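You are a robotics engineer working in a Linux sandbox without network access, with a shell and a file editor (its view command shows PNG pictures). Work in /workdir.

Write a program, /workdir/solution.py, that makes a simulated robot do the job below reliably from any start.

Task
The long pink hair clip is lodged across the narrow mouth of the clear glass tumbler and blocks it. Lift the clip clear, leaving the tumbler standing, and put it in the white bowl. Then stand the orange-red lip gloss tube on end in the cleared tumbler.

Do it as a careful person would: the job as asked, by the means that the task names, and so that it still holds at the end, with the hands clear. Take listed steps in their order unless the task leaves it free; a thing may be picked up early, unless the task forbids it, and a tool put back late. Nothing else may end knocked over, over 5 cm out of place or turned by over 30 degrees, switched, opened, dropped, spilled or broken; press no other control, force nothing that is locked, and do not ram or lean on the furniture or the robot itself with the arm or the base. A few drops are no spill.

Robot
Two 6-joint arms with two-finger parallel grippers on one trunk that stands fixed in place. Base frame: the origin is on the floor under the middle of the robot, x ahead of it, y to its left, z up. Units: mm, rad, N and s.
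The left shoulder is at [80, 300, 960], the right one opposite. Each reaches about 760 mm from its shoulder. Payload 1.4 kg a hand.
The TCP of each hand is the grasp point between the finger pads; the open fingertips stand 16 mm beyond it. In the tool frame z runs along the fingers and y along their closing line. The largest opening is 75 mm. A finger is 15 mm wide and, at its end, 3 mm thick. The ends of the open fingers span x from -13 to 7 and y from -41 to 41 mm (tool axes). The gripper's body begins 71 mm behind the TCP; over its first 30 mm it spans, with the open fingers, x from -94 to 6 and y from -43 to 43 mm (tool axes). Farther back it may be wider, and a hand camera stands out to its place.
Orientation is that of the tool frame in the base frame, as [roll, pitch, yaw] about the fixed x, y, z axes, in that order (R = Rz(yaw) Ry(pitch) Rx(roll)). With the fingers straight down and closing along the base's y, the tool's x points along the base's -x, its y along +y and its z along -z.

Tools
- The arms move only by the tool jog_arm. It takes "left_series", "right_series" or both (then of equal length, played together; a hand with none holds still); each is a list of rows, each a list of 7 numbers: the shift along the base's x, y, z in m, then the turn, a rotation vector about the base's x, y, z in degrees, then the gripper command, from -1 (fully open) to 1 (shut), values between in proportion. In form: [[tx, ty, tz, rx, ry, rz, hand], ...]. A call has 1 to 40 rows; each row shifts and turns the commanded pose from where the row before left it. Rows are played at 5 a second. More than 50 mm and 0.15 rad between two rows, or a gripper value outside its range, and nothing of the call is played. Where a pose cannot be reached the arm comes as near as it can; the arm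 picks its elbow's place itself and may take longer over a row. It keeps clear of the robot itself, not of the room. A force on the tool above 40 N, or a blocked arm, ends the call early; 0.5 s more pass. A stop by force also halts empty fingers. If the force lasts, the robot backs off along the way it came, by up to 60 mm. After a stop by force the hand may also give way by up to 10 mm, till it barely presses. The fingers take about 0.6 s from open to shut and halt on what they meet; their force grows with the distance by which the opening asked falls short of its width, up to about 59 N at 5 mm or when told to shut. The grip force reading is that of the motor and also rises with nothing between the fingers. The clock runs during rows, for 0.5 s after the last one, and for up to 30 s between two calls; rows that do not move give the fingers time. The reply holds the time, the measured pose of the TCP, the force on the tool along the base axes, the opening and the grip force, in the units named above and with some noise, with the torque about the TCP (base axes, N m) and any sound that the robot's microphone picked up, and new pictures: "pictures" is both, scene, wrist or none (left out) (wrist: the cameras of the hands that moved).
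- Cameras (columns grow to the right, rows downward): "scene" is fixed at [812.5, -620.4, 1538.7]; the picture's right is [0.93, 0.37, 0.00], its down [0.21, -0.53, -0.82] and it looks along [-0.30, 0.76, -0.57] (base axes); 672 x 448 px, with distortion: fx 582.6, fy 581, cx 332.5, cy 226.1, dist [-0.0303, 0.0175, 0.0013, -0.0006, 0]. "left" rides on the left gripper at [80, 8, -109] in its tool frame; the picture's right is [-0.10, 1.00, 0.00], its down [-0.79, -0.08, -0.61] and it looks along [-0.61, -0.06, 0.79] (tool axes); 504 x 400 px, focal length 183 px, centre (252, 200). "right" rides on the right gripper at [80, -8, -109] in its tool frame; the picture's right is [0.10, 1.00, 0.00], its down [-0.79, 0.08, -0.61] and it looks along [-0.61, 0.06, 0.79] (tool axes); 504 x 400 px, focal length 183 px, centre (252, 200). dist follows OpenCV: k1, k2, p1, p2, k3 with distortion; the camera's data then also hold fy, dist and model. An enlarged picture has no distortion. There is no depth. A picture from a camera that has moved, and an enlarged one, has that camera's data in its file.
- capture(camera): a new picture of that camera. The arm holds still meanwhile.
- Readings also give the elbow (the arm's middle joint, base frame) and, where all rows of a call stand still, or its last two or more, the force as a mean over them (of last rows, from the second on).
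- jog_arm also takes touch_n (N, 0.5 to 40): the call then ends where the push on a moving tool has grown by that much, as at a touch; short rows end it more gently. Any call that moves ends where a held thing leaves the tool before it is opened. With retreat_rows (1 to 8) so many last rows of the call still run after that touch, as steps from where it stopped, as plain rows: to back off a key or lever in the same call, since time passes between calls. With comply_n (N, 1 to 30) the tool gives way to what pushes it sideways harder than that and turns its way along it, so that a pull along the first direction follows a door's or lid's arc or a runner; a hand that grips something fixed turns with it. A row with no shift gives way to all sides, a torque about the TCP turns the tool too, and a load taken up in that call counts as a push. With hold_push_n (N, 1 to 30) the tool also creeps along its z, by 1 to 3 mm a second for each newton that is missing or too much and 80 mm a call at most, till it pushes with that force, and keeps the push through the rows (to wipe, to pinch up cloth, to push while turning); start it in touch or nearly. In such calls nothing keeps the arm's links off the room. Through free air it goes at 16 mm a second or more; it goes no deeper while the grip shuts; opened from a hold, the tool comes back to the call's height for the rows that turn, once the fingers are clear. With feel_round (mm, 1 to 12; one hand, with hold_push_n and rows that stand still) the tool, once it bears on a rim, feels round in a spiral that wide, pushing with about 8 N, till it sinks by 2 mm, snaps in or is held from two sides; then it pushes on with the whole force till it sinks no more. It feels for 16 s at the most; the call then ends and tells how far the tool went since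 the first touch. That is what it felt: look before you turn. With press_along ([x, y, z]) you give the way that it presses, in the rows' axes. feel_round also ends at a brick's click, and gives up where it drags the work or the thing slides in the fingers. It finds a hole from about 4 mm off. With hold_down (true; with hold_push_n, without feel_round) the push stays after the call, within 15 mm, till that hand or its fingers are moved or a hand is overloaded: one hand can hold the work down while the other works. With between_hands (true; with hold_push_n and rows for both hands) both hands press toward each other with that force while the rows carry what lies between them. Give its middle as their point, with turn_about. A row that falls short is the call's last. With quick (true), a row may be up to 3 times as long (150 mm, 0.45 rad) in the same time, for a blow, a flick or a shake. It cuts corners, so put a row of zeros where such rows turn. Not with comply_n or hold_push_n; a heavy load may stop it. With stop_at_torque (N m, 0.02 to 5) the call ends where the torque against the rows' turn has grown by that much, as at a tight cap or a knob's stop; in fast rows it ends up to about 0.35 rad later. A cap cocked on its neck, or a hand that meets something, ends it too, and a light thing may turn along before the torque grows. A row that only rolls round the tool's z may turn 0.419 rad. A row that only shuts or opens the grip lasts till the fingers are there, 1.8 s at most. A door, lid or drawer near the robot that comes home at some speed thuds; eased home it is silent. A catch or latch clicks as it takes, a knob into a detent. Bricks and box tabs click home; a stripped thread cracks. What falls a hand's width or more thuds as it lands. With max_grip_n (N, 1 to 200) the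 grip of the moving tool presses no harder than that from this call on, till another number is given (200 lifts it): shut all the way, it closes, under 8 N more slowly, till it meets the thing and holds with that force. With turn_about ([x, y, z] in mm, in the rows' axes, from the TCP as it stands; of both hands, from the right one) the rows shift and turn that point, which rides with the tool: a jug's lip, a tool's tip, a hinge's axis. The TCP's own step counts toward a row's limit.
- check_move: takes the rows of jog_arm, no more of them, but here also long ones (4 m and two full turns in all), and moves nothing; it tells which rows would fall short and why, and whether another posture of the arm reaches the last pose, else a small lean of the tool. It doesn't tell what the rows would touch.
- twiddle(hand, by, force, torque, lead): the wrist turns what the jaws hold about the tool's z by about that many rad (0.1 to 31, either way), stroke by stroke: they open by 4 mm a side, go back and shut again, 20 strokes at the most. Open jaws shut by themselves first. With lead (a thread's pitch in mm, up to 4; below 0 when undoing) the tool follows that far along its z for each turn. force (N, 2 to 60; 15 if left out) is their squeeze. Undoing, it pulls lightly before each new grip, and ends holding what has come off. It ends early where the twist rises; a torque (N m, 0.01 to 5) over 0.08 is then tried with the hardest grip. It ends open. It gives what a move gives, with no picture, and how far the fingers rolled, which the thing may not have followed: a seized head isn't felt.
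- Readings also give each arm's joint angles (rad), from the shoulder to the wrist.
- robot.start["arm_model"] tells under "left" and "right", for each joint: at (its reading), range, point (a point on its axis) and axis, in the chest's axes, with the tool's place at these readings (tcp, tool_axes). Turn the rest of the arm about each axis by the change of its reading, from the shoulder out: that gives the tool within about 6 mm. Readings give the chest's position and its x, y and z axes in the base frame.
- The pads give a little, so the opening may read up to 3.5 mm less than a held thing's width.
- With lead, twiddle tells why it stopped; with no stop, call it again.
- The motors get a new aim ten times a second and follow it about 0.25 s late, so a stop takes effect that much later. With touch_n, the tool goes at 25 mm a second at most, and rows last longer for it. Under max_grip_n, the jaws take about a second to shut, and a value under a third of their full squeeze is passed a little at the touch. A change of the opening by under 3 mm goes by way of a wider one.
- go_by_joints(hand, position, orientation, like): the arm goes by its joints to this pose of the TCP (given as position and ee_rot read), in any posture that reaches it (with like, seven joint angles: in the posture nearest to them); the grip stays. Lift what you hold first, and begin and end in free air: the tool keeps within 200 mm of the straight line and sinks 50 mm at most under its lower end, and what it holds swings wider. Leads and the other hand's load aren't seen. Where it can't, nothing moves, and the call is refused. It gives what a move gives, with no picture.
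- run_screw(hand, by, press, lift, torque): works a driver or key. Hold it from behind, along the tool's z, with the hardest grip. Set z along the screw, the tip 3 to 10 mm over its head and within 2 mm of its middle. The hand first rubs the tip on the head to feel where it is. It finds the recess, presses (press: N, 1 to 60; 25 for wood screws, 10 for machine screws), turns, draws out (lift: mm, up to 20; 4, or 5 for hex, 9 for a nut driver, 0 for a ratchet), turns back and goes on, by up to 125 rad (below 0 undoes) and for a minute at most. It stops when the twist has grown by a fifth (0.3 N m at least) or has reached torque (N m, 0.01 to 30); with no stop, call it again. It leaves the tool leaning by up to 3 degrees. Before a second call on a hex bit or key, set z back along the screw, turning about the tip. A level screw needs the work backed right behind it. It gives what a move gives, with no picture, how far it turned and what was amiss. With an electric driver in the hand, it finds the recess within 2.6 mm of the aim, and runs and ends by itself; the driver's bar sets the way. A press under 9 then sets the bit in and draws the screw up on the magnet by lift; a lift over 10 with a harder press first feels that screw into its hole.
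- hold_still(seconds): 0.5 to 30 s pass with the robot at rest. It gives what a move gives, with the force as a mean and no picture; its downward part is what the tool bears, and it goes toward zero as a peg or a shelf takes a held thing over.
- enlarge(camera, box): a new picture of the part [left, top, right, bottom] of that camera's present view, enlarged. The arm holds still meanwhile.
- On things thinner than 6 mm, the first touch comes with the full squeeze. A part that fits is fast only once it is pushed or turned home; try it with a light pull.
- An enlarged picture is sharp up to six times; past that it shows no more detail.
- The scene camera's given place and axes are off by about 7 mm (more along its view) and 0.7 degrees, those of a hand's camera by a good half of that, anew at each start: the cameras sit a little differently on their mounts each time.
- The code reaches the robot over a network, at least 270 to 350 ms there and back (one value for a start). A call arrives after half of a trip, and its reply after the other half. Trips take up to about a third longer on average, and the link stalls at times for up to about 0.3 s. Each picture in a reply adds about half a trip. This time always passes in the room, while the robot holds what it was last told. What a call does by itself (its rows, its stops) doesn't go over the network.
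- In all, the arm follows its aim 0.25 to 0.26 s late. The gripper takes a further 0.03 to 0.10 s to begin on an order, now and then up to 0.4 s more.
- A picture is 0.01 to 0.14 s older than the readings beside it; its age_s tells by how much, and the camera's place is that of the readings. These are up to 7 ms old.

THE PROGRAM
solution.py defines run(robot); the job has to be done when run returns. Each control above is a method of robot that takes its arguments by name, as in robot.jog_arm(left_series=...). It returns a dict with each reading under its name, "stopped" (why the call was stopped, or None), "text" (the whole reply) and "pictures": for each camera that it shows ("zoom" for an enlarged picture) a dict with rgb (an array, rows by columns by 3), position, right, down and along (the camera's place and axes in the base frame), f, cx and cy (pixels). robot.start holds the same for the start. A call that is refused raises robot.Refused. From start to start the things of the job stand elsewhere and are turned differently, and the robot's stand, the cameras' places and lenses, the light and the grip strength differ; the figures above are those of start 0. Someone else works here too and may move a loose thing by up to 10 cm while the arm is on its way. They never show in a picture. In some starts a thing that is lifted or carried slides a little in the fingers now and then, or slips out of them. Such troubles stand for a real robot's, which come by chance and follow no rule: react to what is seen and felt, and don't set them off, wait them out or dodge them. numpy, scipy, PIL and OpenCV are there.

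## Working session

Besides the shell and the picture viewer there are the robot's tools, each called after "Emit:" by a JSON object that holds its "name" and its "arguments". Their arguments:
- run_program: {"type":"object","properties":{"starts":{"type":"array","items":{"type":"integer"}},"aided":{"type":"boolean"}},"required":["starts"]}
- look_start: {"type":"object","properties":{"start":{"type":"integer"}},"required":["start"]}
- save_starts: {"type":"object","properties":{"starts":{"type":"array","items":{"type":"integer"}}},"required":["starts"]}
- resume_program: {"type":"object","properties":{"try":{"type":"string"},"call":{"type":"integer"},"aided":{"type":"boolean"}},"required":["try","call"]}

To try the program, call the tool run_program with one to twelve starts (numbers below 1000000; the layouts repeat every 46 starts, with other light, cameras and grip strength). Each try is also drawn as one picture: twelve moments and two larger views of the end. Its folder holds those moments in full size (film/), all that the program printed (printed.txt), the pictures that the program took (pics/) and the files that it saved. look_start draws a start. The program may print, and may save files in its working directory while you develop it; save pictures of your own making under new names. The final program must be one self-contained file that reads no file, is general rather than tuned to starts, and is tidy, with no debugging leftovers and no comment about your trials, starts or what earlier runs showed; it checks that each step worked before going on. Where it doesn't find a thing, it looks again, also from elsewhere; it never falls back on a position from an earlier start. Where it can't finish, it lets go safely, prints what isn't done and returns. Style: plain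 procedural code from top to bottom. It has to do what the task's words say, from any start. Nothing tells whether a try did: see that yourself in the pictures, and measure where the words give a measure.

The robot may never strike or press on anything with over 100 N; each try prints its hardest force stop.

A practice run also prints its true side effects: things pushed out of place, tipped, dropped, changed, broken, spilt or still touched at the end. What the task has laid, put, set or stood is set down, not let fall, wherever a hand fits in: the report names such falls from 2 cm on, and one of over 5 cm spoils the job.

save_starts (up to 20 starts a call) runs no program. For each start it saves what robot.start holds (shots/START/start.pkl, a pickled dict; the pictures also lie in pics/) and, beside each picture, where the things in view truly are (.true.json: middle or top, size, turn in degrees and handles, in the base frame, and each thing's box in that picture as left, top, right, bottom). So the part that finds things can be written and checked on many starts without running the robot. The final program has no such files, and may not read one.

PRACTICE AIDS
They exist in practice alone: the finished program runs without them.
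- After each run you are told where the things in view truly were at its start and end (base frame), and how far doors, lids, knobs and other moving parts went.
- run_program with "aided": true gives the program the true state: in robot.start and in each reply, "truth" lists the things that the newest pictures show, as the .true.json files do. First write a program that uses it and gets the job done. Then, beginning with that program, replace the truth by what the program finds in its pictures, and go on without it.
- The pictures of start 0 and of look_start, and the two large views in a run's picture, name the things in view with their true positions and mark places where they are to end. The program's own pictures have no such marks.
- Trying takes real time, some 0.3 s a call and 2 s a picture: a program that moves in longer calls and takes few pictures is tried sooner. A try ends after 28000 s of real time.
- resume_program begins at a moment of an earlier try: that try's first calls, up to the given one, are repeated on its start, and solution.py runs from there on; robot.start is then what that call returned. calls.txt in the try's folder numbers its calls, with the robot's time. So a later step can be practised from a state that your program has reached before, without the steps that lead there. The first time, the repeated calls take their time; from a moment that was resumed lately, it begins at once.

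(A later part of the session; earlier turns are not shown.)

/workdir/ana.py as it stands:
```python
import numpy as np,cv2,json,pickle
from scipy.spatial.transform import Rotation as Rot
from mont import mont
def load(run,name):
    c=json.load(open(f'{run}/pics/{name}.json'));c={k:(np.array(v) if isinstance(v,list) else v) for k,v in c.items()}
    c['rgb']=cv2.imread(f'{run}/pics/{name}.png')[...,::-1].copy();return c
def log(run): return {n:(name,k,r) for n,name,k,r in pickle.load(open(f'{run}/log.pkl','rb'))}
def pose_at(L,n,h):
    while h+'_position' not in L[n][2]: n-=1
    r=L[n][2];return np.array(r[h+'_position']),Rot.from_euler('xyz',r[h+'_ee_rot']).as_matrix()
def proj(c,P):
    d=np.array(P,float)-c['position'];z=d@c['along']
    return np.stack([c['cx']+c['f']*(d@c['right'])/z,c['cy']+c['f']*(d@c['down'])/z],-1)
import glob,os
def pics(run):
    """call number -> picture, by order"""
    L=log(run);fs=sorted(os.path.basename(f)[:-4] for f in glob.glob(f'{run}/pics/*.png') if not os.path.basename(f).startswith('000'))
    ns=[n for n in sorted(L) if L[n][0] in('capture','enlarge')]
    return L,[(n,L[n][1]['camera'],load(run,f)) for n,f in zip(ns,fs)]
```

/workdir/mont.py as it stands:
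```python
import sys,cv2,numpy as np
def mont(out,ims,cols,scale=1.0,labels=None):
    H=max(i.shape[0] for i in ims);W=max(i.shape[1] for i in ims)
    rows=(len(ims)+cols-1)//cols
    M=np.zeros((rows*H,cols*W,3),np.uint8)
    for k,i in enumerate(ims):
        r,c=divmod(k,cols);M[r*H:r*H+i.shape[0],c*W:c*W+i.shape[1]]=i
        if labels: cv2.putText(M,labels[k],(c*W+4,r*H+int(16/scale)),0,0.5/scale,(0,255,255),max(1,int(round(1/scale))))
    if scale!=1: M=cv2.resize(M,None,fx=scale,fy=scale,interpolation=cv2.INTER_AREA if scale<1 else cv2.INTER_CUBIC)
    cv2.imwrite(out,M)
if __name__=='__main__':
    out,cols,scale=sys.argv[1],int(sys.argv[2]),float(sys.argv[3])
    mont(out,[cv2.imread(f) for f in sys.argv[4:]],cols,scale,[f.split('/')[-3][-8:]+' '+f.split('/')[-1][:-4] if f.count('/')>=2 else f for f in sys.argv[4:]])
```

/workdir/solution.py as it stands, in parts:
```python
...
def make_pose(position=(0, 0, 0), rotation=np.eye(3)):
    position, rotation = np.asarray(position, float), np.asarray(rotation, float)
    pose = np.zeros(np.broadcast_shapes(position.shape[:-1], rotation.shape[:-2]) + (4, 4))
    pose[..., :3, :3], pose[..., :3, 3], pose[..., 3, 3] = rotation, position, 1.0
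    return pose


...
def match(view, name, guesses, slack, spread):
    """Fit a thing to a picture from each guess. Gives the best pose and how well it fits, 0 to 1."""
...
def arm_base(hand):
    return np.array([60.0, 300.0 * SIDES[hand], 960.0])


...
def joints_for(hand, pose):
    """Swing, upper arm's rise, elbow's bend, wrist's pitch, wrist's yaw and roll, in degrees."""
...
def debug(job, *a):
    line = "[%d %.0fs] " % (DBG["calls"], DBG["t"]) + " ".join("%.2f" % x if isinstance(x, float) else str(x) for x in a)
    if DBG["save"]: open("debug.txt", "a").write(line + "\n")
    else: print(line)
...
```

```bash
cd /workdir && cat fits.py && python3 fits.py 4 0.8 011_27:16,18,19,20,22,24,25,27,30,32,34,37 && cat src/30_vision.py src/35_search.py
```

```text
import sys,cv2
from mont import mont
# usage: fits.py cols scale run:n,n,n-n ...
ims=[]
for a in sys.argv[3:]:
    r,ns=a.split(':')
    for n in ns.split(','):
        lo,hi=(n.split('-')+[n])[:2]
        for k in range(int(lo),int(hi)+1): ims.append(cv2.imread('runs/%s_start%s/fit_%03d.jpg'%(*r.split('_'),k)))
mont('v/a.png',ims,int(sys.argv[1]),float(sys.argv[2]))
# ---------------------------------------------------------------- pictures

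def camera_pose(picture):
    axes = np.column_stack([picture["right"], picture["down"], picture["along"]])
    return make_pose(picture["position"], Rotation.from_matrix(axes).as_matrix())


def make_camera(picture, pose=None):
    height, width = picture["rgb"].shape[:2]
    return {"pose": camera_pose(picture) if pose is None else pose,
            "focal": np.array([picture["f"], picture.get("fy", picture["f"])], float),
            "centre": np.array([picture["cx"], picture["cy"]], float) - 0.5,
            "dist": np.asarray(picture.get("dist", np.zeros(5)), float),
            "size": np.array([width, height])}


def project(camera, points):
    """Pixel of each point."""
    local = (np.asarray(points, float) - camera["pose"][:3, 3]) @ camera["pose"][:3, :3]
    flat = local[..., :2] / np.maximum(local[..., 2:], 5.0)
    if camera["dist"].any():
        r2 = np.minimum((flat ** 2).sum(-1, keepdims=True), 1.5)
        flat = flat * (1 + camera["dist"][0] * r2 + camera["dist"][1] * r2 ** 2)
    return flat * camera["focal"] + camera["centre"]


def back_project(camera, pixel, height):
    """The point at the given height that shows at a pixel."""
    flat = (np.asarray(pixel, float) - camera["centre"]) / camera["focal"]
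    r2 = flat @ flat
    flat = flat / (1 + camera["dist"][0] * r2 + camera["dist"][1] * r2 ** 2)
    ray, eye = camera["pose"][:3, :3] @ (*flat, 1.0), camera["pose"][:3, 3]
    return eye + ray * (eye[2] - height) / max(-ray[2], 1e-3)


def in_picture(camera, points):
    pixels = project(camera, points)
    ahead = (points - camera["pose"][:3, 3]) @ camera["pose"][:3, 2] > 10
    return ahead & np.all((pixels >= 0) & (pixels <= camera["size"] - 1), axis=-1)


def pixels_per_mm(camera, point):
    return camera["focal"][0] / max((point - camera["pose"][:3, 3]) @ camera["pose"][:3, 2], 30.0)


def sample(image, pixels):
    pixels = np.asarray(pixels, np.float32)
    rows = pixels.reshape(pixels.shape[0], -1, 2)
    values = cv2.remap(image, rows, None, cv2.INTER_LINEAR, borderMode=cv2.BORDER_REPLICATE)
    return values.reshape(pixels.shape[:-1] + image.shape[2:])


def make_view(picture, pose, greys):
    """A camera with its picture as hue, saturation and value, the counter being grey of value 1.

    greys gathers the colours in which this camera has shown the counter so far.
    """
    view = make_camera(picture, pose)
    rgb = cv2.GaussianBlur(np.asarray(picture["rgb"], np.float32), (0, 0), 0.8)
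    spots = grid(np.arange(520, 900, 6), np.arange(-300, 500, 6), [COUNTER])
    spots = spots[in_picture(view, spots) & (length(spots - pose[:3, 3]) < 2.5 * (pose[2, 3] - COUNTER))]
    colours = sample(rgb, project(view, spots)) if len(spots) > 200 else rgb[::8, ::8].reshape(-1, 3)
    colours = colours[(np.ptp(colours, axis=1) < 0.27 * colours.max(1)) & (colours.max(1) > 72)]
    grey = np.median(colours, 0) if len(colours) > 20 else np.full(3, 100.0)
    if len(spots) > 200 and len(colours) > 100:
        greys.append(grey)
    rgb = (rgb / np.mean(greys or [grey], 0)).astype(np.float32)
    hue, saturation, value = cv2.split(cv2.cvtColor(rgb, cv2.COLOR_RGB2HSV))
    view.update(hue=(hue + 180) % 360 - 180, saturation=saturation, value=value, colour=rgb,
                covered=np.zeros(hue.shape, np.uint8))
    view["rgb"] = picture["rgb"]  # DEBUG
    return view


def disc(radius):
    size = 2 * max(1, int(round(radius))) + 1
    return cv2.getStructuringElement(cv2.MORPH_ELLIPSE, (size, size))


def colour_mask(view, name):
    hue, saturation, value = view["hue"], view["saturation"], view["value"]
    if name == "tube":
        mask = (hue > -3) & (hue < 34) & (saturation > 0.5) & (value > 0.3)
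    else:
        mask = (hue > -11) & (hue < 20) & (saturation > 0.21) & (value > 0.3)
        mask &= saturation < np.where(value > 0.9, 0.56, 0.7)
    return mask.astype(np.uint8)


def silhouette(view, parts, pose):
    mask = np.zeros(view["size"][::-1], np.uint8)
    for part in parts:
        pixels = np.clip(project(view, place(pose, part)), -4000, 4000)
        cv2.fillConvexPoly(mask, cv2.convexHull(np.round(pixels).astype(np.int32)), 1)
    return mask


def outline_distance(view, parts, pose, pixels):
    """How far each pixel lies outside the outline of the parts; negative inside."""
    nearest = np.full(len(pixels), np.inf)
    for part in parts:
        corners = project(view, place(pose, part))
        hull = corners[cv2.convexHull(corners.astype(np.float32), returnPoints=False).ravel()]
        edge = np.roll(hull, -1, 0) - hull
        normal = edge[:, ::-1] * (1, -1) / (length(edge)[:, None] + 1e-9)
        nearest = np.minimum(nearest, (pixels @ normal.T - (hull * normal).sum(1)).max(1))
    return nearest


def fit(misfit, spread, start=0.0, scales=(6, 4, 2.5, 1.5, 1, 0.7, 0.7, 0.7, 0.7)):
    """Robust least squares: the values, each within about its spread, that make misfit small."""
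    spread = np.asarray(spread, float)
    values = np.zeros(len(spread)) + start
    for scale in scales:
        miss = misfit(values)
        slope = np.column_stack([(misfit(values + step) - miss) / 0.05
                                 for step in np.eye(len(spread)) * 0.05])
        weight = 60 / len(miss) / (scale ** 2 + miss ** 2) / (1 + (miss / (3 * scale)) ** 2)
        normal = slope.T @ (slope * weight[:, None]) + np.diag(spread ** -2)
        values = values - np.linalg.solve(normal, slope.T @ (weight * miss) + values / spread ** 2)
    return values


def mask_edge(view, mask, hidden):
    """Pixels along the outer edge of a mask, without those at the border and the hidden ones."""
    contours = cv2.findContours(mask, cv2.RETR_EXTERNAL, cv2.CHAIN_APPROX_NONE)[0]
    pixels = np.vstack([np.zeros((0, 2), int)] + [contour[:, 0] for contour in contours])
    inside = np.all((pixels > 1) & (pixels < view["size"] - 2), axis=1)
    return pixels[inside & (hidden[pixels[:, 1], pixels[:, 0]] == 0)]


def thinned(pixels, count):
    return pixels[::max(1, len(pixels) // count)]


def distance_from(mask):
    return cv2.distanceTransform((mask == 0).astype(np.uint8), cv2.DIST_L2, 5)


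def coloured_patch(view, name, pose, slack):
    """The thing's colour within slack mm of where the thing is expected.

    Gives its mask, the mask of what is too dark to tell, and the pixels of its sharp outer edge.
    """
    scale = pixels_per_mm(view, place(pose, MIDDLES[name]))
    beyond = distance_from(silhouette(view, OUTLINES[name], pose)) > slack * scale
    mask = cv2.morphologyEx(colour_mask(view, name), cv2.MORPH_OPEN, disc(0.4 * scale))
    mask = cv2.morphologyEx(mask * ~beyond, cv2.MORPH_CLOSE, disc(1.5 * scale))
    mask = cv2.morphologyEx(mask, cv2.MORPH_OPEN, disc(1.2 * scale))
    if mask.any():
        labels = cv2.connectedComponents((distance_from(mask) < 8 * scale).astype(np.uint8))[1]
        cluster = labels == np.bincount(labels[mask > 0]).argmax()
        mask, beyond = mask * cluster, beyond | (distance_from(~cluster) > 10.5 * scale)
    dark = ((view["value"] < 0.5) & (mask == 0)).astype(np.uint8)
    dark = cv2.morphologyEx(dark, cv2.MORPH_OPEN, disc(1.3 * scale))
    dark = cv2.dilate(dark, disc(1 + 0.8 * scale))
    contrast = cv2.morphologyEx(view["colour"], cv2.MORPH_GRADIENT, disc(1 + 0.4 * scale))
    unsure = dark | cv2.dilate(beyond.astype(np.uint8), disc(1)) | (length(contrast) < 0.22)
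    return mask, dark, mask_edge(view, mask, unsure)


def ring_normals(pixels):
    tangent = np.roll(pixels, -1, 0) - np.roll(pixels, 1, 0)
    normal = tangent[:, ::-1] * (1, -1) / (length(tangent)[:, None] + 1e-9)
    return normal * np.sign(((pixels - pixels.mean(0)) * normal).sum())


def rim_edge(view, name, pose, slack, height_known):
    """Pixels on the bowl's pale rim or the tumbler's dark one within slack mm, and its middle."""
    middle, eye = place(pose, MIDDLES[name]), view["pose"][:3, 3]
    full_scale = pixels_per_mm(view, middle)
    shrink = min(1.0, 1.6 / full_scale)
    scale = full_scale * shrink
    image = cv2.resize(view["colour"].min(2), None, fx=shrink, fy=shrink, interpolation=cv2.INTER_AREA)
    image = cv2.GaussianBlur(np.log(image + 0.25), (0, 0), 0.65 * scale)

    def derivative(dx, dy):
        return cv2.Sobel(image, cv2.CV_32F, dx, dy) * scale ** (dx + dy) / (8, 4)[dx + dy - 1]

    ways = circle(1, 0, 24)[:, :2]
    if name == "bowl":
        gx, gy = derivative(1, 0), derivative(0, 1)
        maps = [(-x * gx - y * gy - 0.5 * abs(y * gx - x * gy)) / 0.09 for x, y in ways]
    else:
        xx, xy, yy = derivative(2, 0), derivative(1, 1), derivative(0, 2)
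        across = [x * x * xx + 2 * x * y * xy + y * y * yy for x, y in ways]
        maps = [(bend - abs(xx + yy - bend)) / 0.16 for bend in across]
    covered = cv2.dilate(cv2.resize(view["covered"], image.shape[::-1]), disc(scale))
    maps = [(np.clip(answer, 0, None) * (covered == 0)).astype(np.float32) for answer in maps]

    reach = int(slack * scale)
    lenient = [cv2.dilate(np.minimum(answer, 1), disc(1)) for answer in maps]
    sideways = np.cross(middle - eye, UP) / length(np.cross(middle - eye, UP))
    best = (-1, None)
    for farther, tipped in grid((-0.025, 0, 0.025) if height_known else np.arange(-4, 5) * 0.025,
                                (-2, 0, 2) if height_known else np.arange(-6, 7, 2)):
        trial = nudged(pose, np.r_[farther * (middle - eye), tipped * sideways], MIDDLES[name])
        ring = (project(view, place(trial, OUTLINES[name][0])) + 0.5) * shrink - 0.5
        votes = np.zeros((2 * reach + 1, 2 * reach + 1), np.float32)
        for (u, v), way in zip(np.round(ring).astype(int) - reach,
                               (ring_normals(ring) @ ways.T).argmax(1)):
            part = lenient[way][max(v, 0):max(v + len(votes), 0), max(u, 0):max(u + len(votes), 0)]
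            votes[max(-v, 0):, max(-u, 0):][:part.shape[0], :part.shape[1]] += part
        _, score, _, offset = cv2.minMaxLoc(cv2.GaussianBlur(votes, (3, 3), 0))
        if score > best[0]:
            best = (score, ring + offset - reach)

    ring, found = best[1], []
    steps = np.linspace(-2, 2, 21) * scale
    for pixel, normal in zip(ring, ring_normals(ring)):
        line = pixel + steps[:, None] * normal
        band = line[:, None] + np.linspace(-1, 1, 5)[:, None] * scale * normal[::-1] * (1, -1)
        answer = sample(maps[(ways @ normal).argmax()], band).mean(1)
        if answer.max() > 0.45 and np.all((pixel > 2) & (pixel < np.array(image.shape[::-1]) - 3)):
            found.append((line[answer.argmax()] + 0.5) / shrink - 0.5)
    return np.reshape(found, (-1, 2)), (ring.mean(0) + 0.5) / shrink - 0.5


def centroid(mask):
    moments = cv2.moments(mask, True)
    return np.array([moments["m10"], moments["m01"]]) / max(moments["m00"], 1)


def match(view, name, guesses, slack, spread):
    """Fit a thing to a picture from each guess. Gives the best pose and how well it fits, 0 to 1."""
    parts, middle = OUTLINES[name], MIDDLES[name]
    scale = pixels_per_mm(view, place(guesses[0], middle))
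    coloured = name in GOALS
    spread = np.array([*spread, 0.3 if coloured else 0.05])
    if coloured:
        mask, dark, edge = coloured_patch(view, name, guesses[0], slack)
    else:
        edge, rim_middle = rim_edge(view, name, guesses[0], slack, spread[2] < 2)
    if len(edge) < 20:
        debug_match(view, name, guesses[0], edge, 0)  # DEBUG
        return guesses[0], 0.0
    edge_tree = KDTree(edge)

    def centred(guess):
        if coloured:
            offset = centroid(mask) - centroid(silhouette(view, parts, guess) * (1 - dark))
        else:
            offset = rim_middle - project(view, place(guess, parts[0])).mean(0)
        aim = project(view, place(guess, middle)) + offset
        return fit(lambda change: (project(view, place(guess, middle) + change[:3]) - aim) / scale,
                   spread, scales=(30, 10, 3))

    def agreement(pose):
        if not coloured:
            misses = outline_distance(view, parts, pose, edge) / scale
            return np.exp(-0.5 * misses ** 2).sum() / len(parts[0])
        shape = silhouette(view, parts, pose)
        misses = edge_tree.query(mask_edge(view, shape, dark))[0] / (1.2 * scale)
        shown = (shape > 0) & (dark == 0)
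        filled = mask[shown].sum() / (shown.sum() + 1)
        return np.exp(-0.5 * misses ** 2).sum() / max(len(misses), 90 * scale) * min(1, filled / 0.6)

    def refine(guess, start, count, **options):
        def misfit(change):
            pose = nudged(guess, change, middle)
            return outline_distance(view, parts, pose, thinned(edge, count)) / scale - change[6]

        change = fit(misfit, spread, start, **options)
        far_fetched = 0.002 * ((change / spread)[:6] ** 2).sum()
        return agreement(nudged(guess, change, middle)) - far_fetched, guess, change

    trials = [(guess, centred(guess)) for guess in guesses] + [(guesses[0], 0.0)] * coloured
    if len(trials) > 3:
        rough = [refine(*trial, 90, scales=(6, 4, 2.5, 1.5, 1)) for trial in trials]
        trials = [result[1:] for result in sorted(rough, key=lambda result: -result[0])[:3]]
    quality, guess, change = max((refine(*trial, 260) for trial in trials), key=lambda result: result[0])
    debug_match(view, name, nudged(guess, change, middle), thinned(edge, 260), quality)  # DEBUG
    return nudged(guess, change, middle), float(quality)


def match_fingers(view, tool, opening):
    """The hand camera's pose in the tool frame, from the outline of the dark fingers, and the fit."""
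    mount = np.linalg.inv(tool) @ view["pose"]
    view = dict(view, pose=mount)
    parts = [half for levels in ((15.5, 0), (8, -12), (-4, -22), (-16, -50))
             for half in np.split(finger_pair(finger(levels), opening), 2)]
    scale = pixels_per_mm(view, np.zeros(3))
    inside = silhouette(view, parts, np.eye(4))
    level = 0.6 * np.median(view["value"][inside > 0]) + 0.4 * np.median(view["value"][inside == 0])
    mask = (cv2.GaussianBlur(view["value"], (0, 0), 0.4 * scale) < level).astype(np.uint8)
    mask = cv2.morphologyEx(mask, cv2.MORPH_OPEN, disc(0.7 * scale))
    beyond = distance_from(silhouette(view, parts[:6], np.eye(4))) > 9 * scale
    pixels = thinned(mask_edge(view, mask, beyond), 400)
    if len(pixels) < 60:
        return mount, 0.0

    def misfit(change):
        moved = dict(view, pose=nudged(mount, change))
        return outline_distance(moved, parts, np.eye(4), pixels) / scale - change[6]

    change = fit(misfit, (3, 3, 3, 0.3, 0.3, 0.3, 0.15))
    quality = float(np.exp(-0.5 * misfit(change) ** 2).mean())
    debug_match(dict(view, pose=nudged(mount, change)), "fingers", np.eye(4), pixels, quality, parts)  # DEBUG
    return nudged(mount, change), quality


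def in_work_area(point):
    return all(low < value < high for value, (low, high) in zip(point, WORK_AREA))


def coloured_spots(view, name, height):
    """Points at the given height where a blob of the thing's colour and size shows, best first."""
    mask = cv2.morphologyEx(colour_mask(view, name), cv2.MORPH_CLOSE, disc(1))
    mask = cv2.morphologyEx(mask, cv2.MORPH_OPEN, disc(1))
    count, labels, stats, middles = cv2.connectedComponentsWithStats(mask)
    spots = []
    for label in range(1, count):
        point = back_project(view, middles[label], height)
        area = stats[label, cv2.CC_STAT_AREA] / pixels_per_mm(view, point) ** 2
        if in_work_area(point) and 250 < area < 6000:
            hue, saturation, value = (np.median(view[key][labels == label])
                                      for key in ("hue", "saturation", "value"))
            odd = (abs(np.log(area / 2000)) + abs(hue - 6) / 10 + 2 * max(0, 0.9 - value)
                   + abs(saturation - (0.74 if name == "tube" else 0.33)) / 0.15)
            spots.append((odd, point))
    return [point for odd, point in sorted(spots, key=lambda spot: spot[0]) if odd < 3.5]


def pale_round_spots(view, count=3):
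    """Points at the height of the bowl's rim where a pale disc of its size shows, best first."""
    pitch = 2.0
    xs, ys = (np.arange(low - 60, high + 60, pitch) for low, high in WORK_AREA)
    points = grid(xs, ys, [COUNTER + BOWL_HEIGHT]).reshape(len(xs), len(ys), 3)
    image = np.log(sample(view["colour"].min(2), project(view, points)) + 0.25)
    image = cv2.GaussianBlur(image, (3, 3), 0)
    shown = in_picture(view, points)
    votes = np.zeros(image.shape)
    for way in circle(1 / pitch, 0, 40)[:, :2]:
        inner, outer = (np.roll(image, -np.round(way * (BOWL_RADIUS + out)).astype(int), (0, 1))
                        for out in (-2, 5))
        votes += np.clip(inner - outer, -0.15, 0.15) * shown
    spots = []
    for _ in range(count):
        spots.append(points[np.unravel_index(votes.argmax(), votes.shape)])
        votes[length(points - spots[-1]) < 45] = -np.inf
    return [spot for spot in spots if in_work_area(spot)]
```

View /workdir/v/a.png

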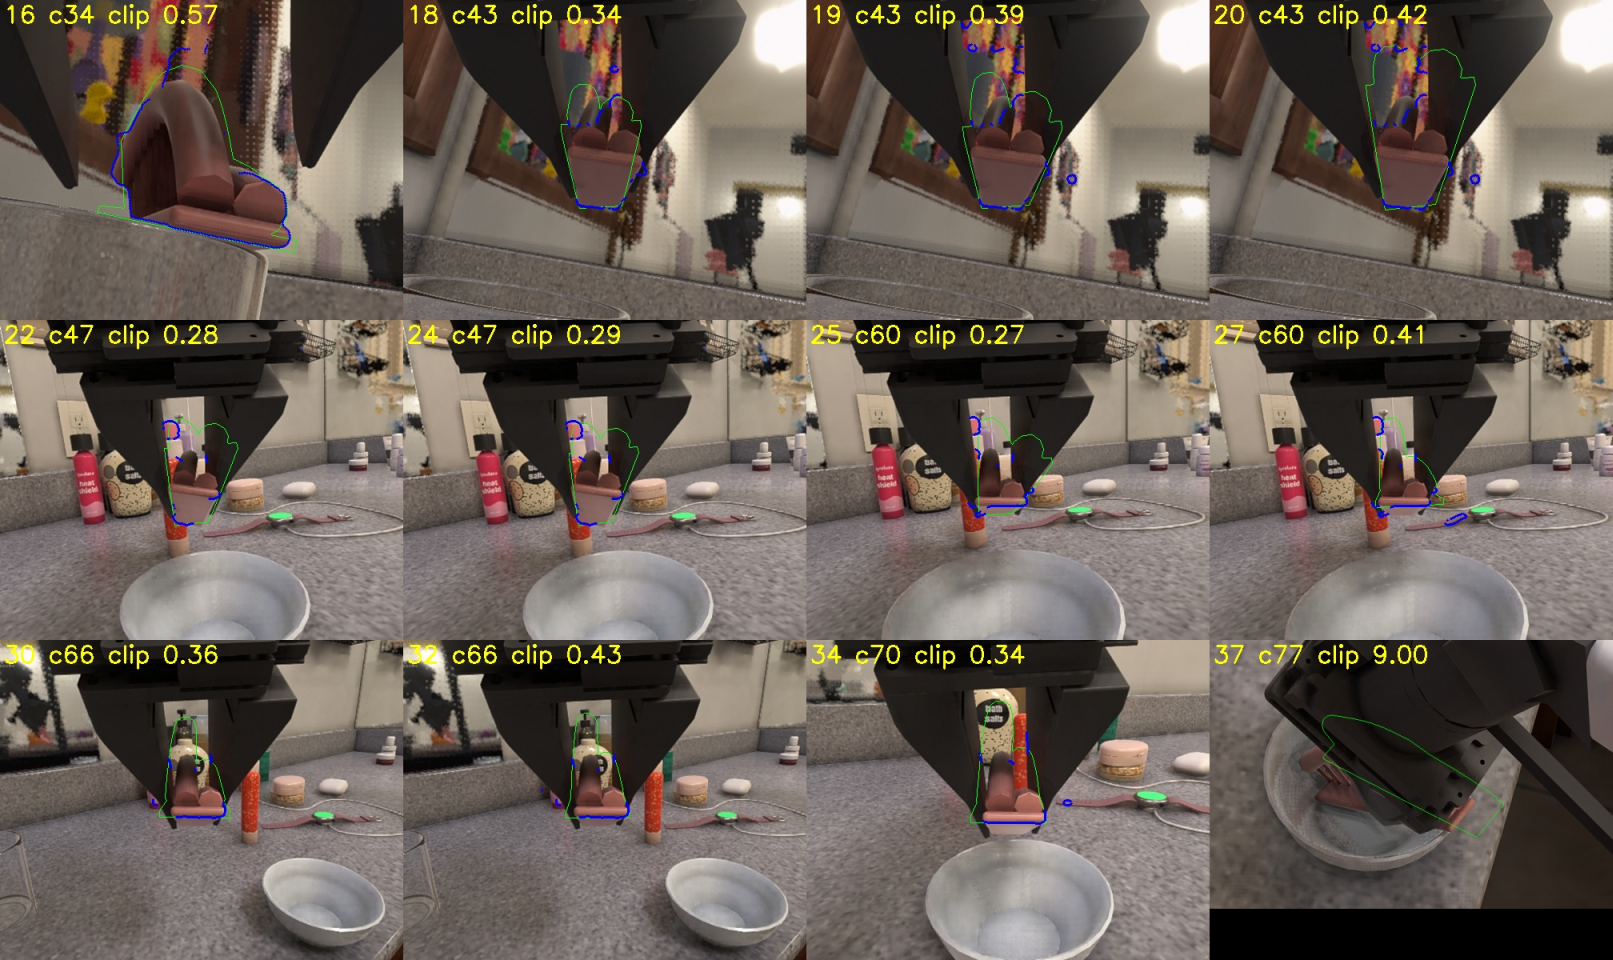

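```bash
cd /workdir && python3 fits.py 4 0.8 011_29:13,14,15,17,19,21,22,23 011_16:12,16,20,36 && grep -E "release cost|  down" runs/011_start16/debug.txt | head -20 | cut -c1-100;  grep -E "release cost|  down" runs/011_start29/debug.txt | head -20 | cut -c1-100
```

```text
[33 64s] release cost 8.08
[37 72s] release cost 9.97
[41 78s] release cost 6.37
[45 83s] release cost 9.38
[49 89s] release cost 6.08
[53 95s] release cost 8.79
[57 100s] release cost 7.07
[61 108s]   down 35.00 [-2.6  0.4  6.9]
[62 109s]   down 3.50 [-0.5  0.4  2.5]
[63 110s]   down 3.50 [-1.2 -0.6  1.6]
[64 111s]   down 3.50 [0.  0.2 2.9]
[65 112s]   down 3.50 [ 2.1 -1.5  9.1]
[96 158s] release cost 4.49
[100 166s] release cost 4.49
[103 172s]   down 24.85 [ 1.6  1.  10.4]
[104 173s]   down 3.50 [-0.1 -0.3  6.7]
[105 174s]   down 3.50 [ 0.1 -0.1  3. ]
[106 175s]   down 3.50 [ 0.  -0.1  0.1]
[107 176s]   down 3.50 [1.  0.7 0.4]
[108 178s]   down 3.50 [2.2 0.5 0.1]
[32 49s] release cost 1.09
[36 57s] release cost 1.28
[40 64s]   down 35.00 [-0.3 -0.8 19.9]
[41 65s]   down 10.87 [-0.7 -1.2 16.5]
[42 66s]   down 7.49 [ 1.  -0.3 11.8]
[43 67s]   down 3.50 [ 1.9 -1.  11.8]
[44 68s]   down 3.50 [ 3.2 -1.6 10.9]
[45 69s]   down 3.50 [ 2.5 -0.6  9.3]
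[46 70s]   down 3.50 [-1.1  0.8  5.9]
[47 71s]   down 3.50 [-0.4 -0.   4.9]
[48 72s]   down 3.50 [ 0.  -0.4  3.9]
[49 74s]   down 3.50 [ 1.3 -2.   2.8]
[50 74s]   down 3.50 [ 3.9 -0.8  1.2]
[51 76s]   down 3.50 [ 3.4 -0.6  1.1]
[52 77s]   down 3.50 [ 2.8 -2.   1.5]
[53 78s]   down 3.50 [ 2.3 -2.4  1.1]
[84 123s] release cost 3.94
[88 130s] release cost 3.94
[90 136s]   down 25.27 [ 0.4  1.4 11.4]
[91 137s]   down 3.50 [ 0.1 -0.2  5.5]
```

View /workdir/v/a.png

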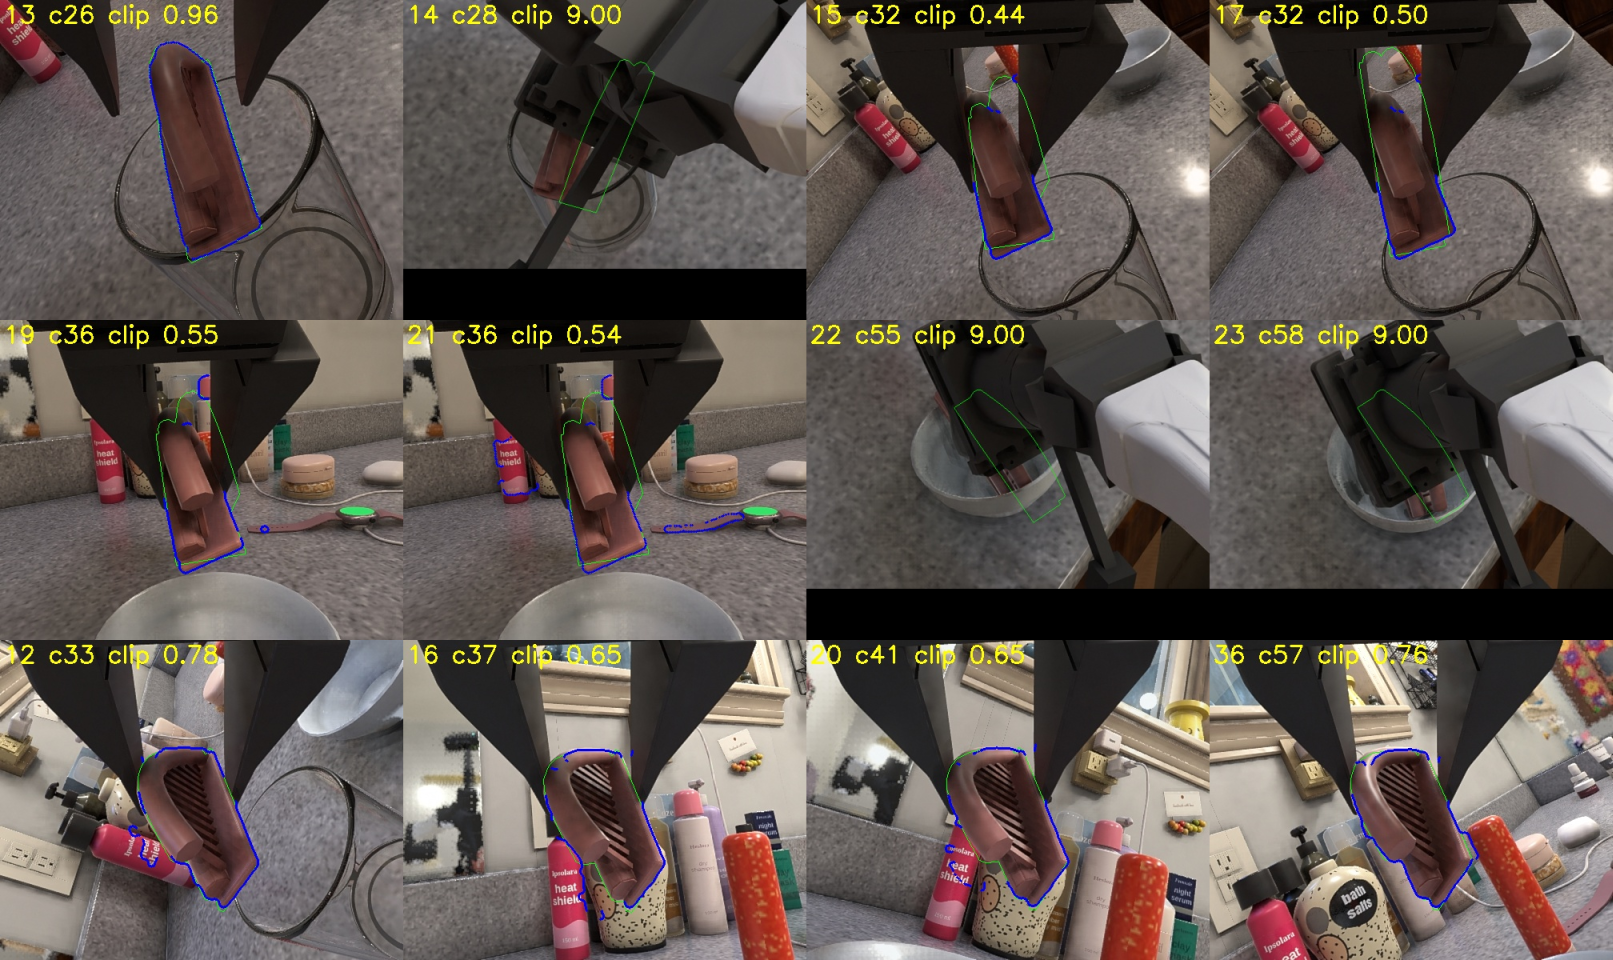

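```bash
cd /workdir && cat steps.py; python3 steps.py 011_16 57 70; python3 steps.py 011_29 39 56
```

```text
import sys,numpy as np
from ana import log
np.set_printoptions(suppress=True,linewidth=200,precision=1)
L=log('runs/%s_start%s'%tuple(sys.argv[1].split('_')));a,b=int(sys.argv[2]),int(sys.argv[3]);last=None
for n in range(a,b+1):
    name,k,r=L[n]
    if name!='jog_arm': print(n,name,k.get('camera'));continue
    h='left' if 'left_series' in k else 'right';rows=np.array(k[h+'_series']);p=np.array(r[h+'_position'])
    print(n,h,len(rows),'cmd',rows[:,:3].sum(0)*1000,rows[:,3:6].sum(0),'moved',None if last is None else p-last,'pos',p,'F',np.array(r[h+'_wrist_force']),'w',r[h+'_grip_width'],r['stopped'] or '',r.get('sound',''));last=p
57 enlarge left
58 left 8 cmd [  3.2  -7.4 -41.3] [ 4.7 -2.4 -5.8] moved None pos [708.  -28.5 935.3] F [1.3 0.2 0. ] w 36.2  
59 left 2 cmd [ 2.  -0.5 11.8] [-0.5 -1.1  0.2] moved [ 1.4 -0.6 19.4] pos [709.4 -29.1 954.7] F [-5.5  2.8 -1.2] w 36.2  
60 left 2 cmd [ 0.3  0.3 -7.5] [0.2 0.4 0.2] moved [ 1.5 -0.7 -0.5] pos [710.9 -29.8 954.2] F [ 8.1 -3.8  1.2] w 36.2  
61 left 3 cmd [ -1.3   1.  -35. ] [0.4 0.9 0.2] moved [ -3.2   1.  -48.7] pos [707.7 -28.8 905.5] F [15.1 -7.  -1.8] w 36.2  
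62 left 1 cmd [ 2.6 -0.4 -3.5] [-0.7 -1.5  0.1] moved [ 2.1  0.1 -4.3] pos [709.8 -28.7 901.2] F [12.4 -5.4 -0.1] w 36.2  
63 left 1 cmd [ 0.5 -0.4 -3.5] [ 0.   0.1 -0. ] moved [-0.7 -1.1 -0.9] pos [709.1 -29.8 900.3] F [-1.6  1.  -1.7] w 36.2  
64 left 1 cmd [ 1.2  0.6 -3.5] [ 0.   0.1 -0. ] moved [1.2 0.9 1.3] pos [710.3 -28.9 901.6] F [-5.   3.5  0.8] w 36.2  
65 left 1 cmd [-0.  -0.2 -3.5] [ 0.2  0.2 -0. ] moved [ 1.9 -1.7  6.3] pos [712.2 -30.6 907.9] F [-12.6   7.4   0.6] w 36.2  
66 left 2 cmd [ 0.   0.  13.1] [0. 0. 0.] moved [-0.7 -0.4  8.6] pos [711.5 -31.  916.5] F [-8.6  5.2 -0.8] w 36.2  
67 enlarge scene
68 left 1 cmd [0. 0. 0.] [0. 0. 0.] moved [0.5 0.3 3.2] pos [712.  -30.7 919.7] F [-7.3  3.3 -0.8] w 56.0  
69 left 2 cmd [0. 0. 0.] [0. 0. 0.] moved [0.  0.  0.1] pos [712.  -30.7 919.8] F [-7.4  3.6 -0.5] w 56.0  
70 enlarge scene
39 left 2 cmd [ 3.2 -1.5 10.6] [-0.7 -1.1  0. ] moved None pos [610.   -0.2 923.5] F [-10.5   6.7  -2.5] w 22.4  
40 left 3 cmd [ -0.3   0.2 -35. ] [-0.5  0.   0.1] moved [ -0.2  -0.8 -31.6] pos [609.8  -1.  891.9] F [ 3.1 -1.8 -1.7] w 21.4  
41 left 1 cmd [  0.3   0.8 -10.9] [0.1 0.5 0.2] moved [-0.4 -0.4 -3.4] pos [609.4  -1.4 888.5] F [-1.9  1.2  0. ] w 21.4  
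42 left 1 cmd [ 0.7  1.2 -7.5] [0.2 0.4 0.2] moved [ 1.8  0.9 -4.7] pos [611.2  -0.5 883.8] F [-8.2  6.2 -0.6] w 21.4  
43 left 1 cmd [-1.   0.3 -3.5] [ 0.2  0.4 -0.1] moved [ 0.8 -0.7  0. ] pos [612.   -1.2 883.8] F [ 3.5 -0.5  2. ] w 21.4  
44 left 1 cmd [-1.9  1.  -3.5] [ 0.3  0.5 -0.1] moved [ 1.3 -0.6 -0.8] pos [613.3  -1.8 883. ] F [ 6.  -3.4  1.7] w 21.4  
45 left 1 cmd [-3.2  1.6 -3.5] [ 0.6  1.  -0. ] moved [-0.6  1.  -1.7] pos [612.7  -0.8 881.3] F [-5.5  3.6  1.3] w 21.4  
46 left 1 cmd [-2.5  0.6 -3.5] [0.4 0.6 0. ] moved [-3.5  1.3 -3.6] pos [609.2   0.5 877.7] F [-9.6  6.6 -0.5] w 21.4  
47 left 1 cmd [ 1.1 -0.8 -3.5] [-0.1 -0.3  0. ] moved [ 0.7 -0.8 -0.9] pos [609.9  -0.3 876.8] F [0.7 0.8 1.4] w 21.4  
48 left 1 cmd [ 0.4  0.  -3.5] [-0.1 -0.  -0.1] moved [ 0.4 -0.4 -1. ] pos [610.3  -0.7 875.8] F [-5.4  2.3  3.4] w 21.4  
49 left 1 cmd [-0.   0.4 -3.5] [-0.1  0.  -0.1] moved [ 1.3 -1.6 -1. ] pos [611.6  -2.3 874.8] F [-4.3  3.6  2.6] w 21.4  
50 left 1 cmd [-1.3  2.  -3.5] [0.2 0.4 0. ] moved [ 2.5  1.3 -1.4] pos [614.1  -1.  873.4] F [-5.7  3.7  1.9] w 21.4  
51 left 1 cmd [-3.9  0.8 -3.5] [ 0.4  1.1 -0. ] moved [-0.5  0.2 -0.2] pos [613.6  -0.8 873.2] F [-6.1  2.2  2.8] w 21.4  
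52 left 1 cmd [-3.4  0.6 -3.5] [ 0.4  0.9 -0. ] moved [-0.6 -1.4  0.4] pos [613.   -2.2 873.6] F [ 5.3 -2.9  3.2] w 21.4  
53 left 1 cmd [-2.8  2.  -3.5] [ 0.6  0.9 -0. ] moved [-0.5 -0.5 -0.4] pos [612.5  -2.7 873.2] F [ 9.2 -4.9  4.4] w 21.4  
54 left 1 cmd [0.  0.  6.3] [0. 0. 0.] moved [-0.3  1.  -0.1] pos [612.2  -1.7 873.1] F [-3.9  2.5  1.1] w 21.4  
55 enlarge scene
56 left 1 cmd [0. 0. 0.] [0. 0. 0.] moved [-13.8   7.5 -13.4] pos [598.4   5.8 859.7] F [-9.3  5.2  1.1] w 41.3  
```

```bash
cd /workdir && cat ana.py | head -20; cat > wt.py <<'EOF'
import sys,numpy as np
from ana import log
import solution as S
np.set_printoptions(suppress=True,linewidth=200,precision=2)
def torques(r,h):
    P=S.make_pose(r[h+'_position'],S.Rotation.from_euler('xyz',r[h+'_ee_rot']).as_matrix())
    sw,rise,bend,wr,yaw,roll=np.radians(S.joints_for(h,P))
    out=np.array([np.cos(sw),np.sin(sw),0]);ax=np.cross(out,S.UP)
    d=lambda a:out*np.cos(a)+S.UP*np.sin(a)
    sh=S.arm_base(h)+20*out;el=sh+264*d(rise);w=el+252.3*d(rise-bend)
    F=np.array(r[h+'_wrist_force']);M=np.array(r[h+'_torque'])
    return np.array([(M+np.cross((P[:3,3]-p)/1000,F))@ax for p in (sh,el,w)]),(P[:3,3]-w)@out
if __name__=='__main__':
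  for spec in sys.argv[1:]:
    t,ab=spec.split(':');a,b=map(int,ab.split('-'))
    L=log('runs/%s_start%s'%tuple(t.split('_')));last=None;print('==',spec)
    for n in range(a,b+1):
        name,k,r=L[n]
        if name!='jog_arm': continue
        h='left' if 'left_series' in k else 'right';rows=np.array(k[h+'_series']);p=np.array(r[h+'_position'])
        T,lev=torques(r,h)
        print(n,'cmd %.1f'%(rows[:,2].sum()*1000),'z %.1f'%p[2],'w',r[h+'_grip_width'],T,'lever %.0f'%lev)
EOF
python3 wt.py 011_16:58-69 011_29:39-57 011_16:226-240 011_29:180-196
```

```text
import numpy as np,cv2,json,pickle
from scipy.spatial.transform import Rotation as Rot
from mont import mont
def load(run,name):
    c=json.load(open(f'{run}/pics/{name}.json'));c={k:(np.array(v) if isinstance(v,list) else v) for k,v in c.items()}
    c['rgb']=cv2.imread(f'{run}/pics/{name}.png')[...,::-1].copy();return c
def log(run): return {n:(name,k,r) for n,name,k,r in pickle.load(open(f'{run}/log.pkl','rb'))}
def pose_at(L,n,h):
    while h+'_position' not in L[n][2]: n-=1
    r=L[n][2];return np.array(r[h+'_position']),Rot.from_euler('xyz',r[h+'_ee_rot']).as_matrix()
def proj(c,P):
    d=np.array(P,float)-c['position'];z=d@c['along']
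    return np.stack([c['cx']+c['f']*(d@c['right'])/z,c['cy']+c['f']*(d@c['down'])/z],-1)
import glob,os
def pics(run):
    """call number -> picture, by order"""
    L=log(run);fs=sorted(os.path.basename(f)[:-4] for f in glob.glob(f'{run}/pics/*.png') if not os.path.basename(f).startswith('000'))
    ns=[n for n in sorted(L) if L[n][0] in('capture','enlarge')]
    return L,[(n,L[n][1]['camera'],load(run,f)) for n,f in zip(ns,fs)]
== 011_16:58-69
58 cmd -41.3 z 935.3 w 36.2 [-0.03  0.06  0.08] lever 206
59 cmd 11.8 z 954.7 w 36.2 [-0.86 -1.12 -1.01] lever 210
60 cmd -7.5 z 954.2 w 36.2 [0.87 1.37 1.33] lever 211
61 cmd -35.0 z 905.5 w 36.2 [-0.49  1.4   1.73] lever 205
62 cmd -3.5 z 901.2 w 36.2 [0.62 1.87 1.61] lever 209
63 cmd -3.5 z 900.3 w 36.2 [-1.36 -1.11 -0.64] lever 209
64 cmd -3.5 z 901.6 w 36.2 [ 0.13 -0.61 -0.69] lever 209
65 cmd -3.5 z 907.9 w 36.2 [-0.33 -1.79 -1.68] lever 211
66 cmd 13.1 z 916.5 w 36.2 [-0.94 -1.65 -1.36] lever 211
68 cmd 0.0 z 919.7 w 56.0 [-0.87 -1.4  -1.14] lever 211
69 cmd 0.0 z 919.8 w 56.0 [-0.71 -1.33 -1.15] lever 211
== 011_29:39-57
39 cmd 10.6 z 923.5 w 22.4 [-1.87 -3.28 -2.71] lever 140
40 cmd -35.0 z 891.9 w 21.4 [-0.77  0.16  0.48] lever 143
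41 cmd -10.9 z 888.5 w 21.4 [-0.16 -0.52 -0.44] lever 143
42 cmd -7.5 z 883.8 w 21.4 [-1.1  -2.54 -2.04] lever 142
43 cmd -3.5 z 883.8 w 21.4 [1.39 1.46 0.85] lever 143
44 cmd -3.5 z 883.0 w 21.4 [1.48 2.17 1.49] lever 145
45 cmd -3.5 z 881.3 w 21.4 [ 0.37 -0.91 -0.99] lever 144
46 cmd -3.5 z 877.7 w 21.4 [-1.11 -2.78 -2.22] lever 140
47 cmd -3.5 z 876.8 w 21.4 [0.94 0.67 0.31] lever 141
48 cmd -3.5 z 875.8 w 21.4 [ 1.51 -0.11 -0.73] lever 141
49 cmd -3.5 z 874.8 w 21.4 [ 1.07 -0.33 -0.76] lever 142
50 cmd -3.5 z 873.4 w 21.4 [ 0.58 -0.86 -1.03] lever 145
51 cmd -3.5 z 873.2 w 21.4 [ 1.29 -0.28 -0.69] lever 145
52 cmd -3.5 z 873.6 w 21.4 [2.5  2.72 1.66] lever 145
53 cmd -3.5 z 873.2 w 21.4 [3.48 4.11 2.55] lever 145
54 cmd 6.3 z 873.1 w 21.4 [ 0.39 -0.55 -0.62] lever 144
56 cmd 0.0 z 859.7 w 41.3 [-0.35 -2.18 -1.98] lever 127
57 cmd 0.0 z 859.0 w 41.3 [ 0.25 -0.72 -0.78] lever 127
== 011_16:226-240
226 cmd -9.9 z 1038.3 w 26.5 [-1.4  -0.42  0.12] lever 230
227 cmd -35.0 z 999.6 w 26.5 [-0.69 -0.48 -0.26] lever 230
228 cmd -35.0 z 972.0 w 26.5 [ 0.2  -0.36 -0.27] lever 231
229 cmd -20.9 z 965.1 w 26.5 [1.12 1.33 0.68] lever 232
230 cmd -14.0 z 946.4 w 26.5 [-0.06 -1.33 -0.83] lever 230
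231 cmd -3.5 z 944.3 w 26.5 [ 0.45 -0.25 -0.23] lever 230
232 cmd -3.5 z 944.8 w 26.5 [1.73 0.87 0.34] lever 231
233 cmd -3.5 z 941.0 w 26.5 [ 0.68 -0.74 -0.49] lever 231
234 cmd -3.5 z 940.7 w 26.5 [ 0.63 -1.14 -0.72] lever 231
235 cmd -3.5 z 940.6 w 26.5 [ 1.18 -0.5  -0.32] lever 231
236 cmd -3.5 z 940.5 w 26.5 [ 0.9 -0.8 -0.5] lever 231
237 cmd 6.0 z 940.9 w 26.5 [-0.17 -0.84 -0.45] lever 231
239 cmd 0.0 z 941.5 w 46.5 [0.21 0.19 0.09] lever 231
240 cmd 0.0 z 941.4 w 46.5 [-0.1  -0.02 -0.02] lever 231
== 011_29:180-196
180 cmd 9.2 z 1039.3 w 25.4 [-1.57 -0.65  0.1 ] lever 155
181 cmd 6.2 z 1048.4 w 25.4 [-2.72 -3.28 -2.29] lever 156
182 cmd -35.0 z 1011.9 w 25.4 [0.46 2.04 1.8 ] lever 155
183 cmd -35.0 z 976.7 w 25.4 [-0.49  0.68  0.75] lever 154
184 cmd -23.1 z 961.6 w 25.4 [0.14 0.3  0.16] lever 159
185 cmd -7.9 z 960.4 w 25.4 [-0.88 -2.61 -1.86] lever 157
186 cmd -6.7 z 951.5 w 25.4 [-1.02 -3.19 -2.27] lever 155
187 cmd -3.5 z 949.4 w 25.4 [-0.26 -1.32 -1.03] lever 154
188 cmd -3.5 z 949.3 w 25.4 [0.33 0.58 0.35] lever 158
189 cmd -3.5 z 943.6 w 25.4 [-0.05  0.66  0.53] lever 155
190 cmd -3.5 z 943.5 w 25.4 [1.55 2.08 1.14] lever 157
191 cmd -3.5 z 943.3 w 25.4 [1.32 0.71 0.1 ] lever 159
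192 cmd -3.5 z 943.1 w 25.4 [2.12 2.02 0.94] lever 159
193 cmd 5.8 z 942.9 w 25.4 [-0.49 -1.73 -1.17] lever 157
195 cmd 0.0 z 939.4 w 45.1 [-0.04 -0.6  -0.43] lever 153
196 cmd 0.0 z 939.5 w 45.2 [-0.67 -0.95 -0.54] lever 153
```

```bash
cd /workdir && cat > wt2.py <<'EOF'
import sys,re,glob,numpy as np
from ana import log
import solution as S
np.set_printoptions(suppress=True,linewidth=200,precision=2)
import matplotlib; matplotlib.use('Agg'); import matplotlib.pyplot as plt
free=[];touch=[]
for run in sorted(glob.glob('runs/009*')+glob.glob('runs/011*')):
    L=log(run);seq=[]
    for line in open(run+'/debug.txt'):
        m=re.match(r'\[(\d+) \S+\]   down (\S+) \[(.*)\]',line)
        if m:
            n=int(m[1]);name,k,r=L[n];h='left' if 'left_series' in k else 'right'
            p=np.array(r[h+'_position']);out=(p-S.arm_base(h))*(1,1,0);out/=np.linalg.norm(out)
            F=np.array(r[h+'_wrist_force']);M=np.array(r[h+'_torque'])
            seq.append((p[2],F@out,F[2],M@np.cross(out,S.UP)))
        elif '] down' in line and seq:
            seq=np.array(seq);zmin=seq[-1,0]
            free+=list(seq[seq[:,0]>zmin+4]);touch.append(seq[-1]);seq=[]
free=np.array(free);touch=np.array(touch)
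print(free[:,1:].mean(0),free[:,1:].std(0),touch[:,1:].mean(0),touch[:,1:].std(0))
f,a=plt.subplots(1,2,figsize=(11,4))
a[0].plot(free[:,1],free[:,2],'b.',touch[:,1],touch[:,2],'ro');a[1].plot(free[:,3],free[:,2],'b.',touch[:,3],touch[:,2],'ro');plt.savefig('v/a.png',dpi=80)
EOF
python3 wt2.py
```

```text
Traceback (most recent call last):
  File "/workdir/wt2.py", line 5, in <module>
    import matplotlib; matplotlib.use('Agg'); import matplotlib.pyplot as plt
    ^^^^^^^^^^^^^^^^^
ModuleNotFoundError: No module named 'matplotlib'
```

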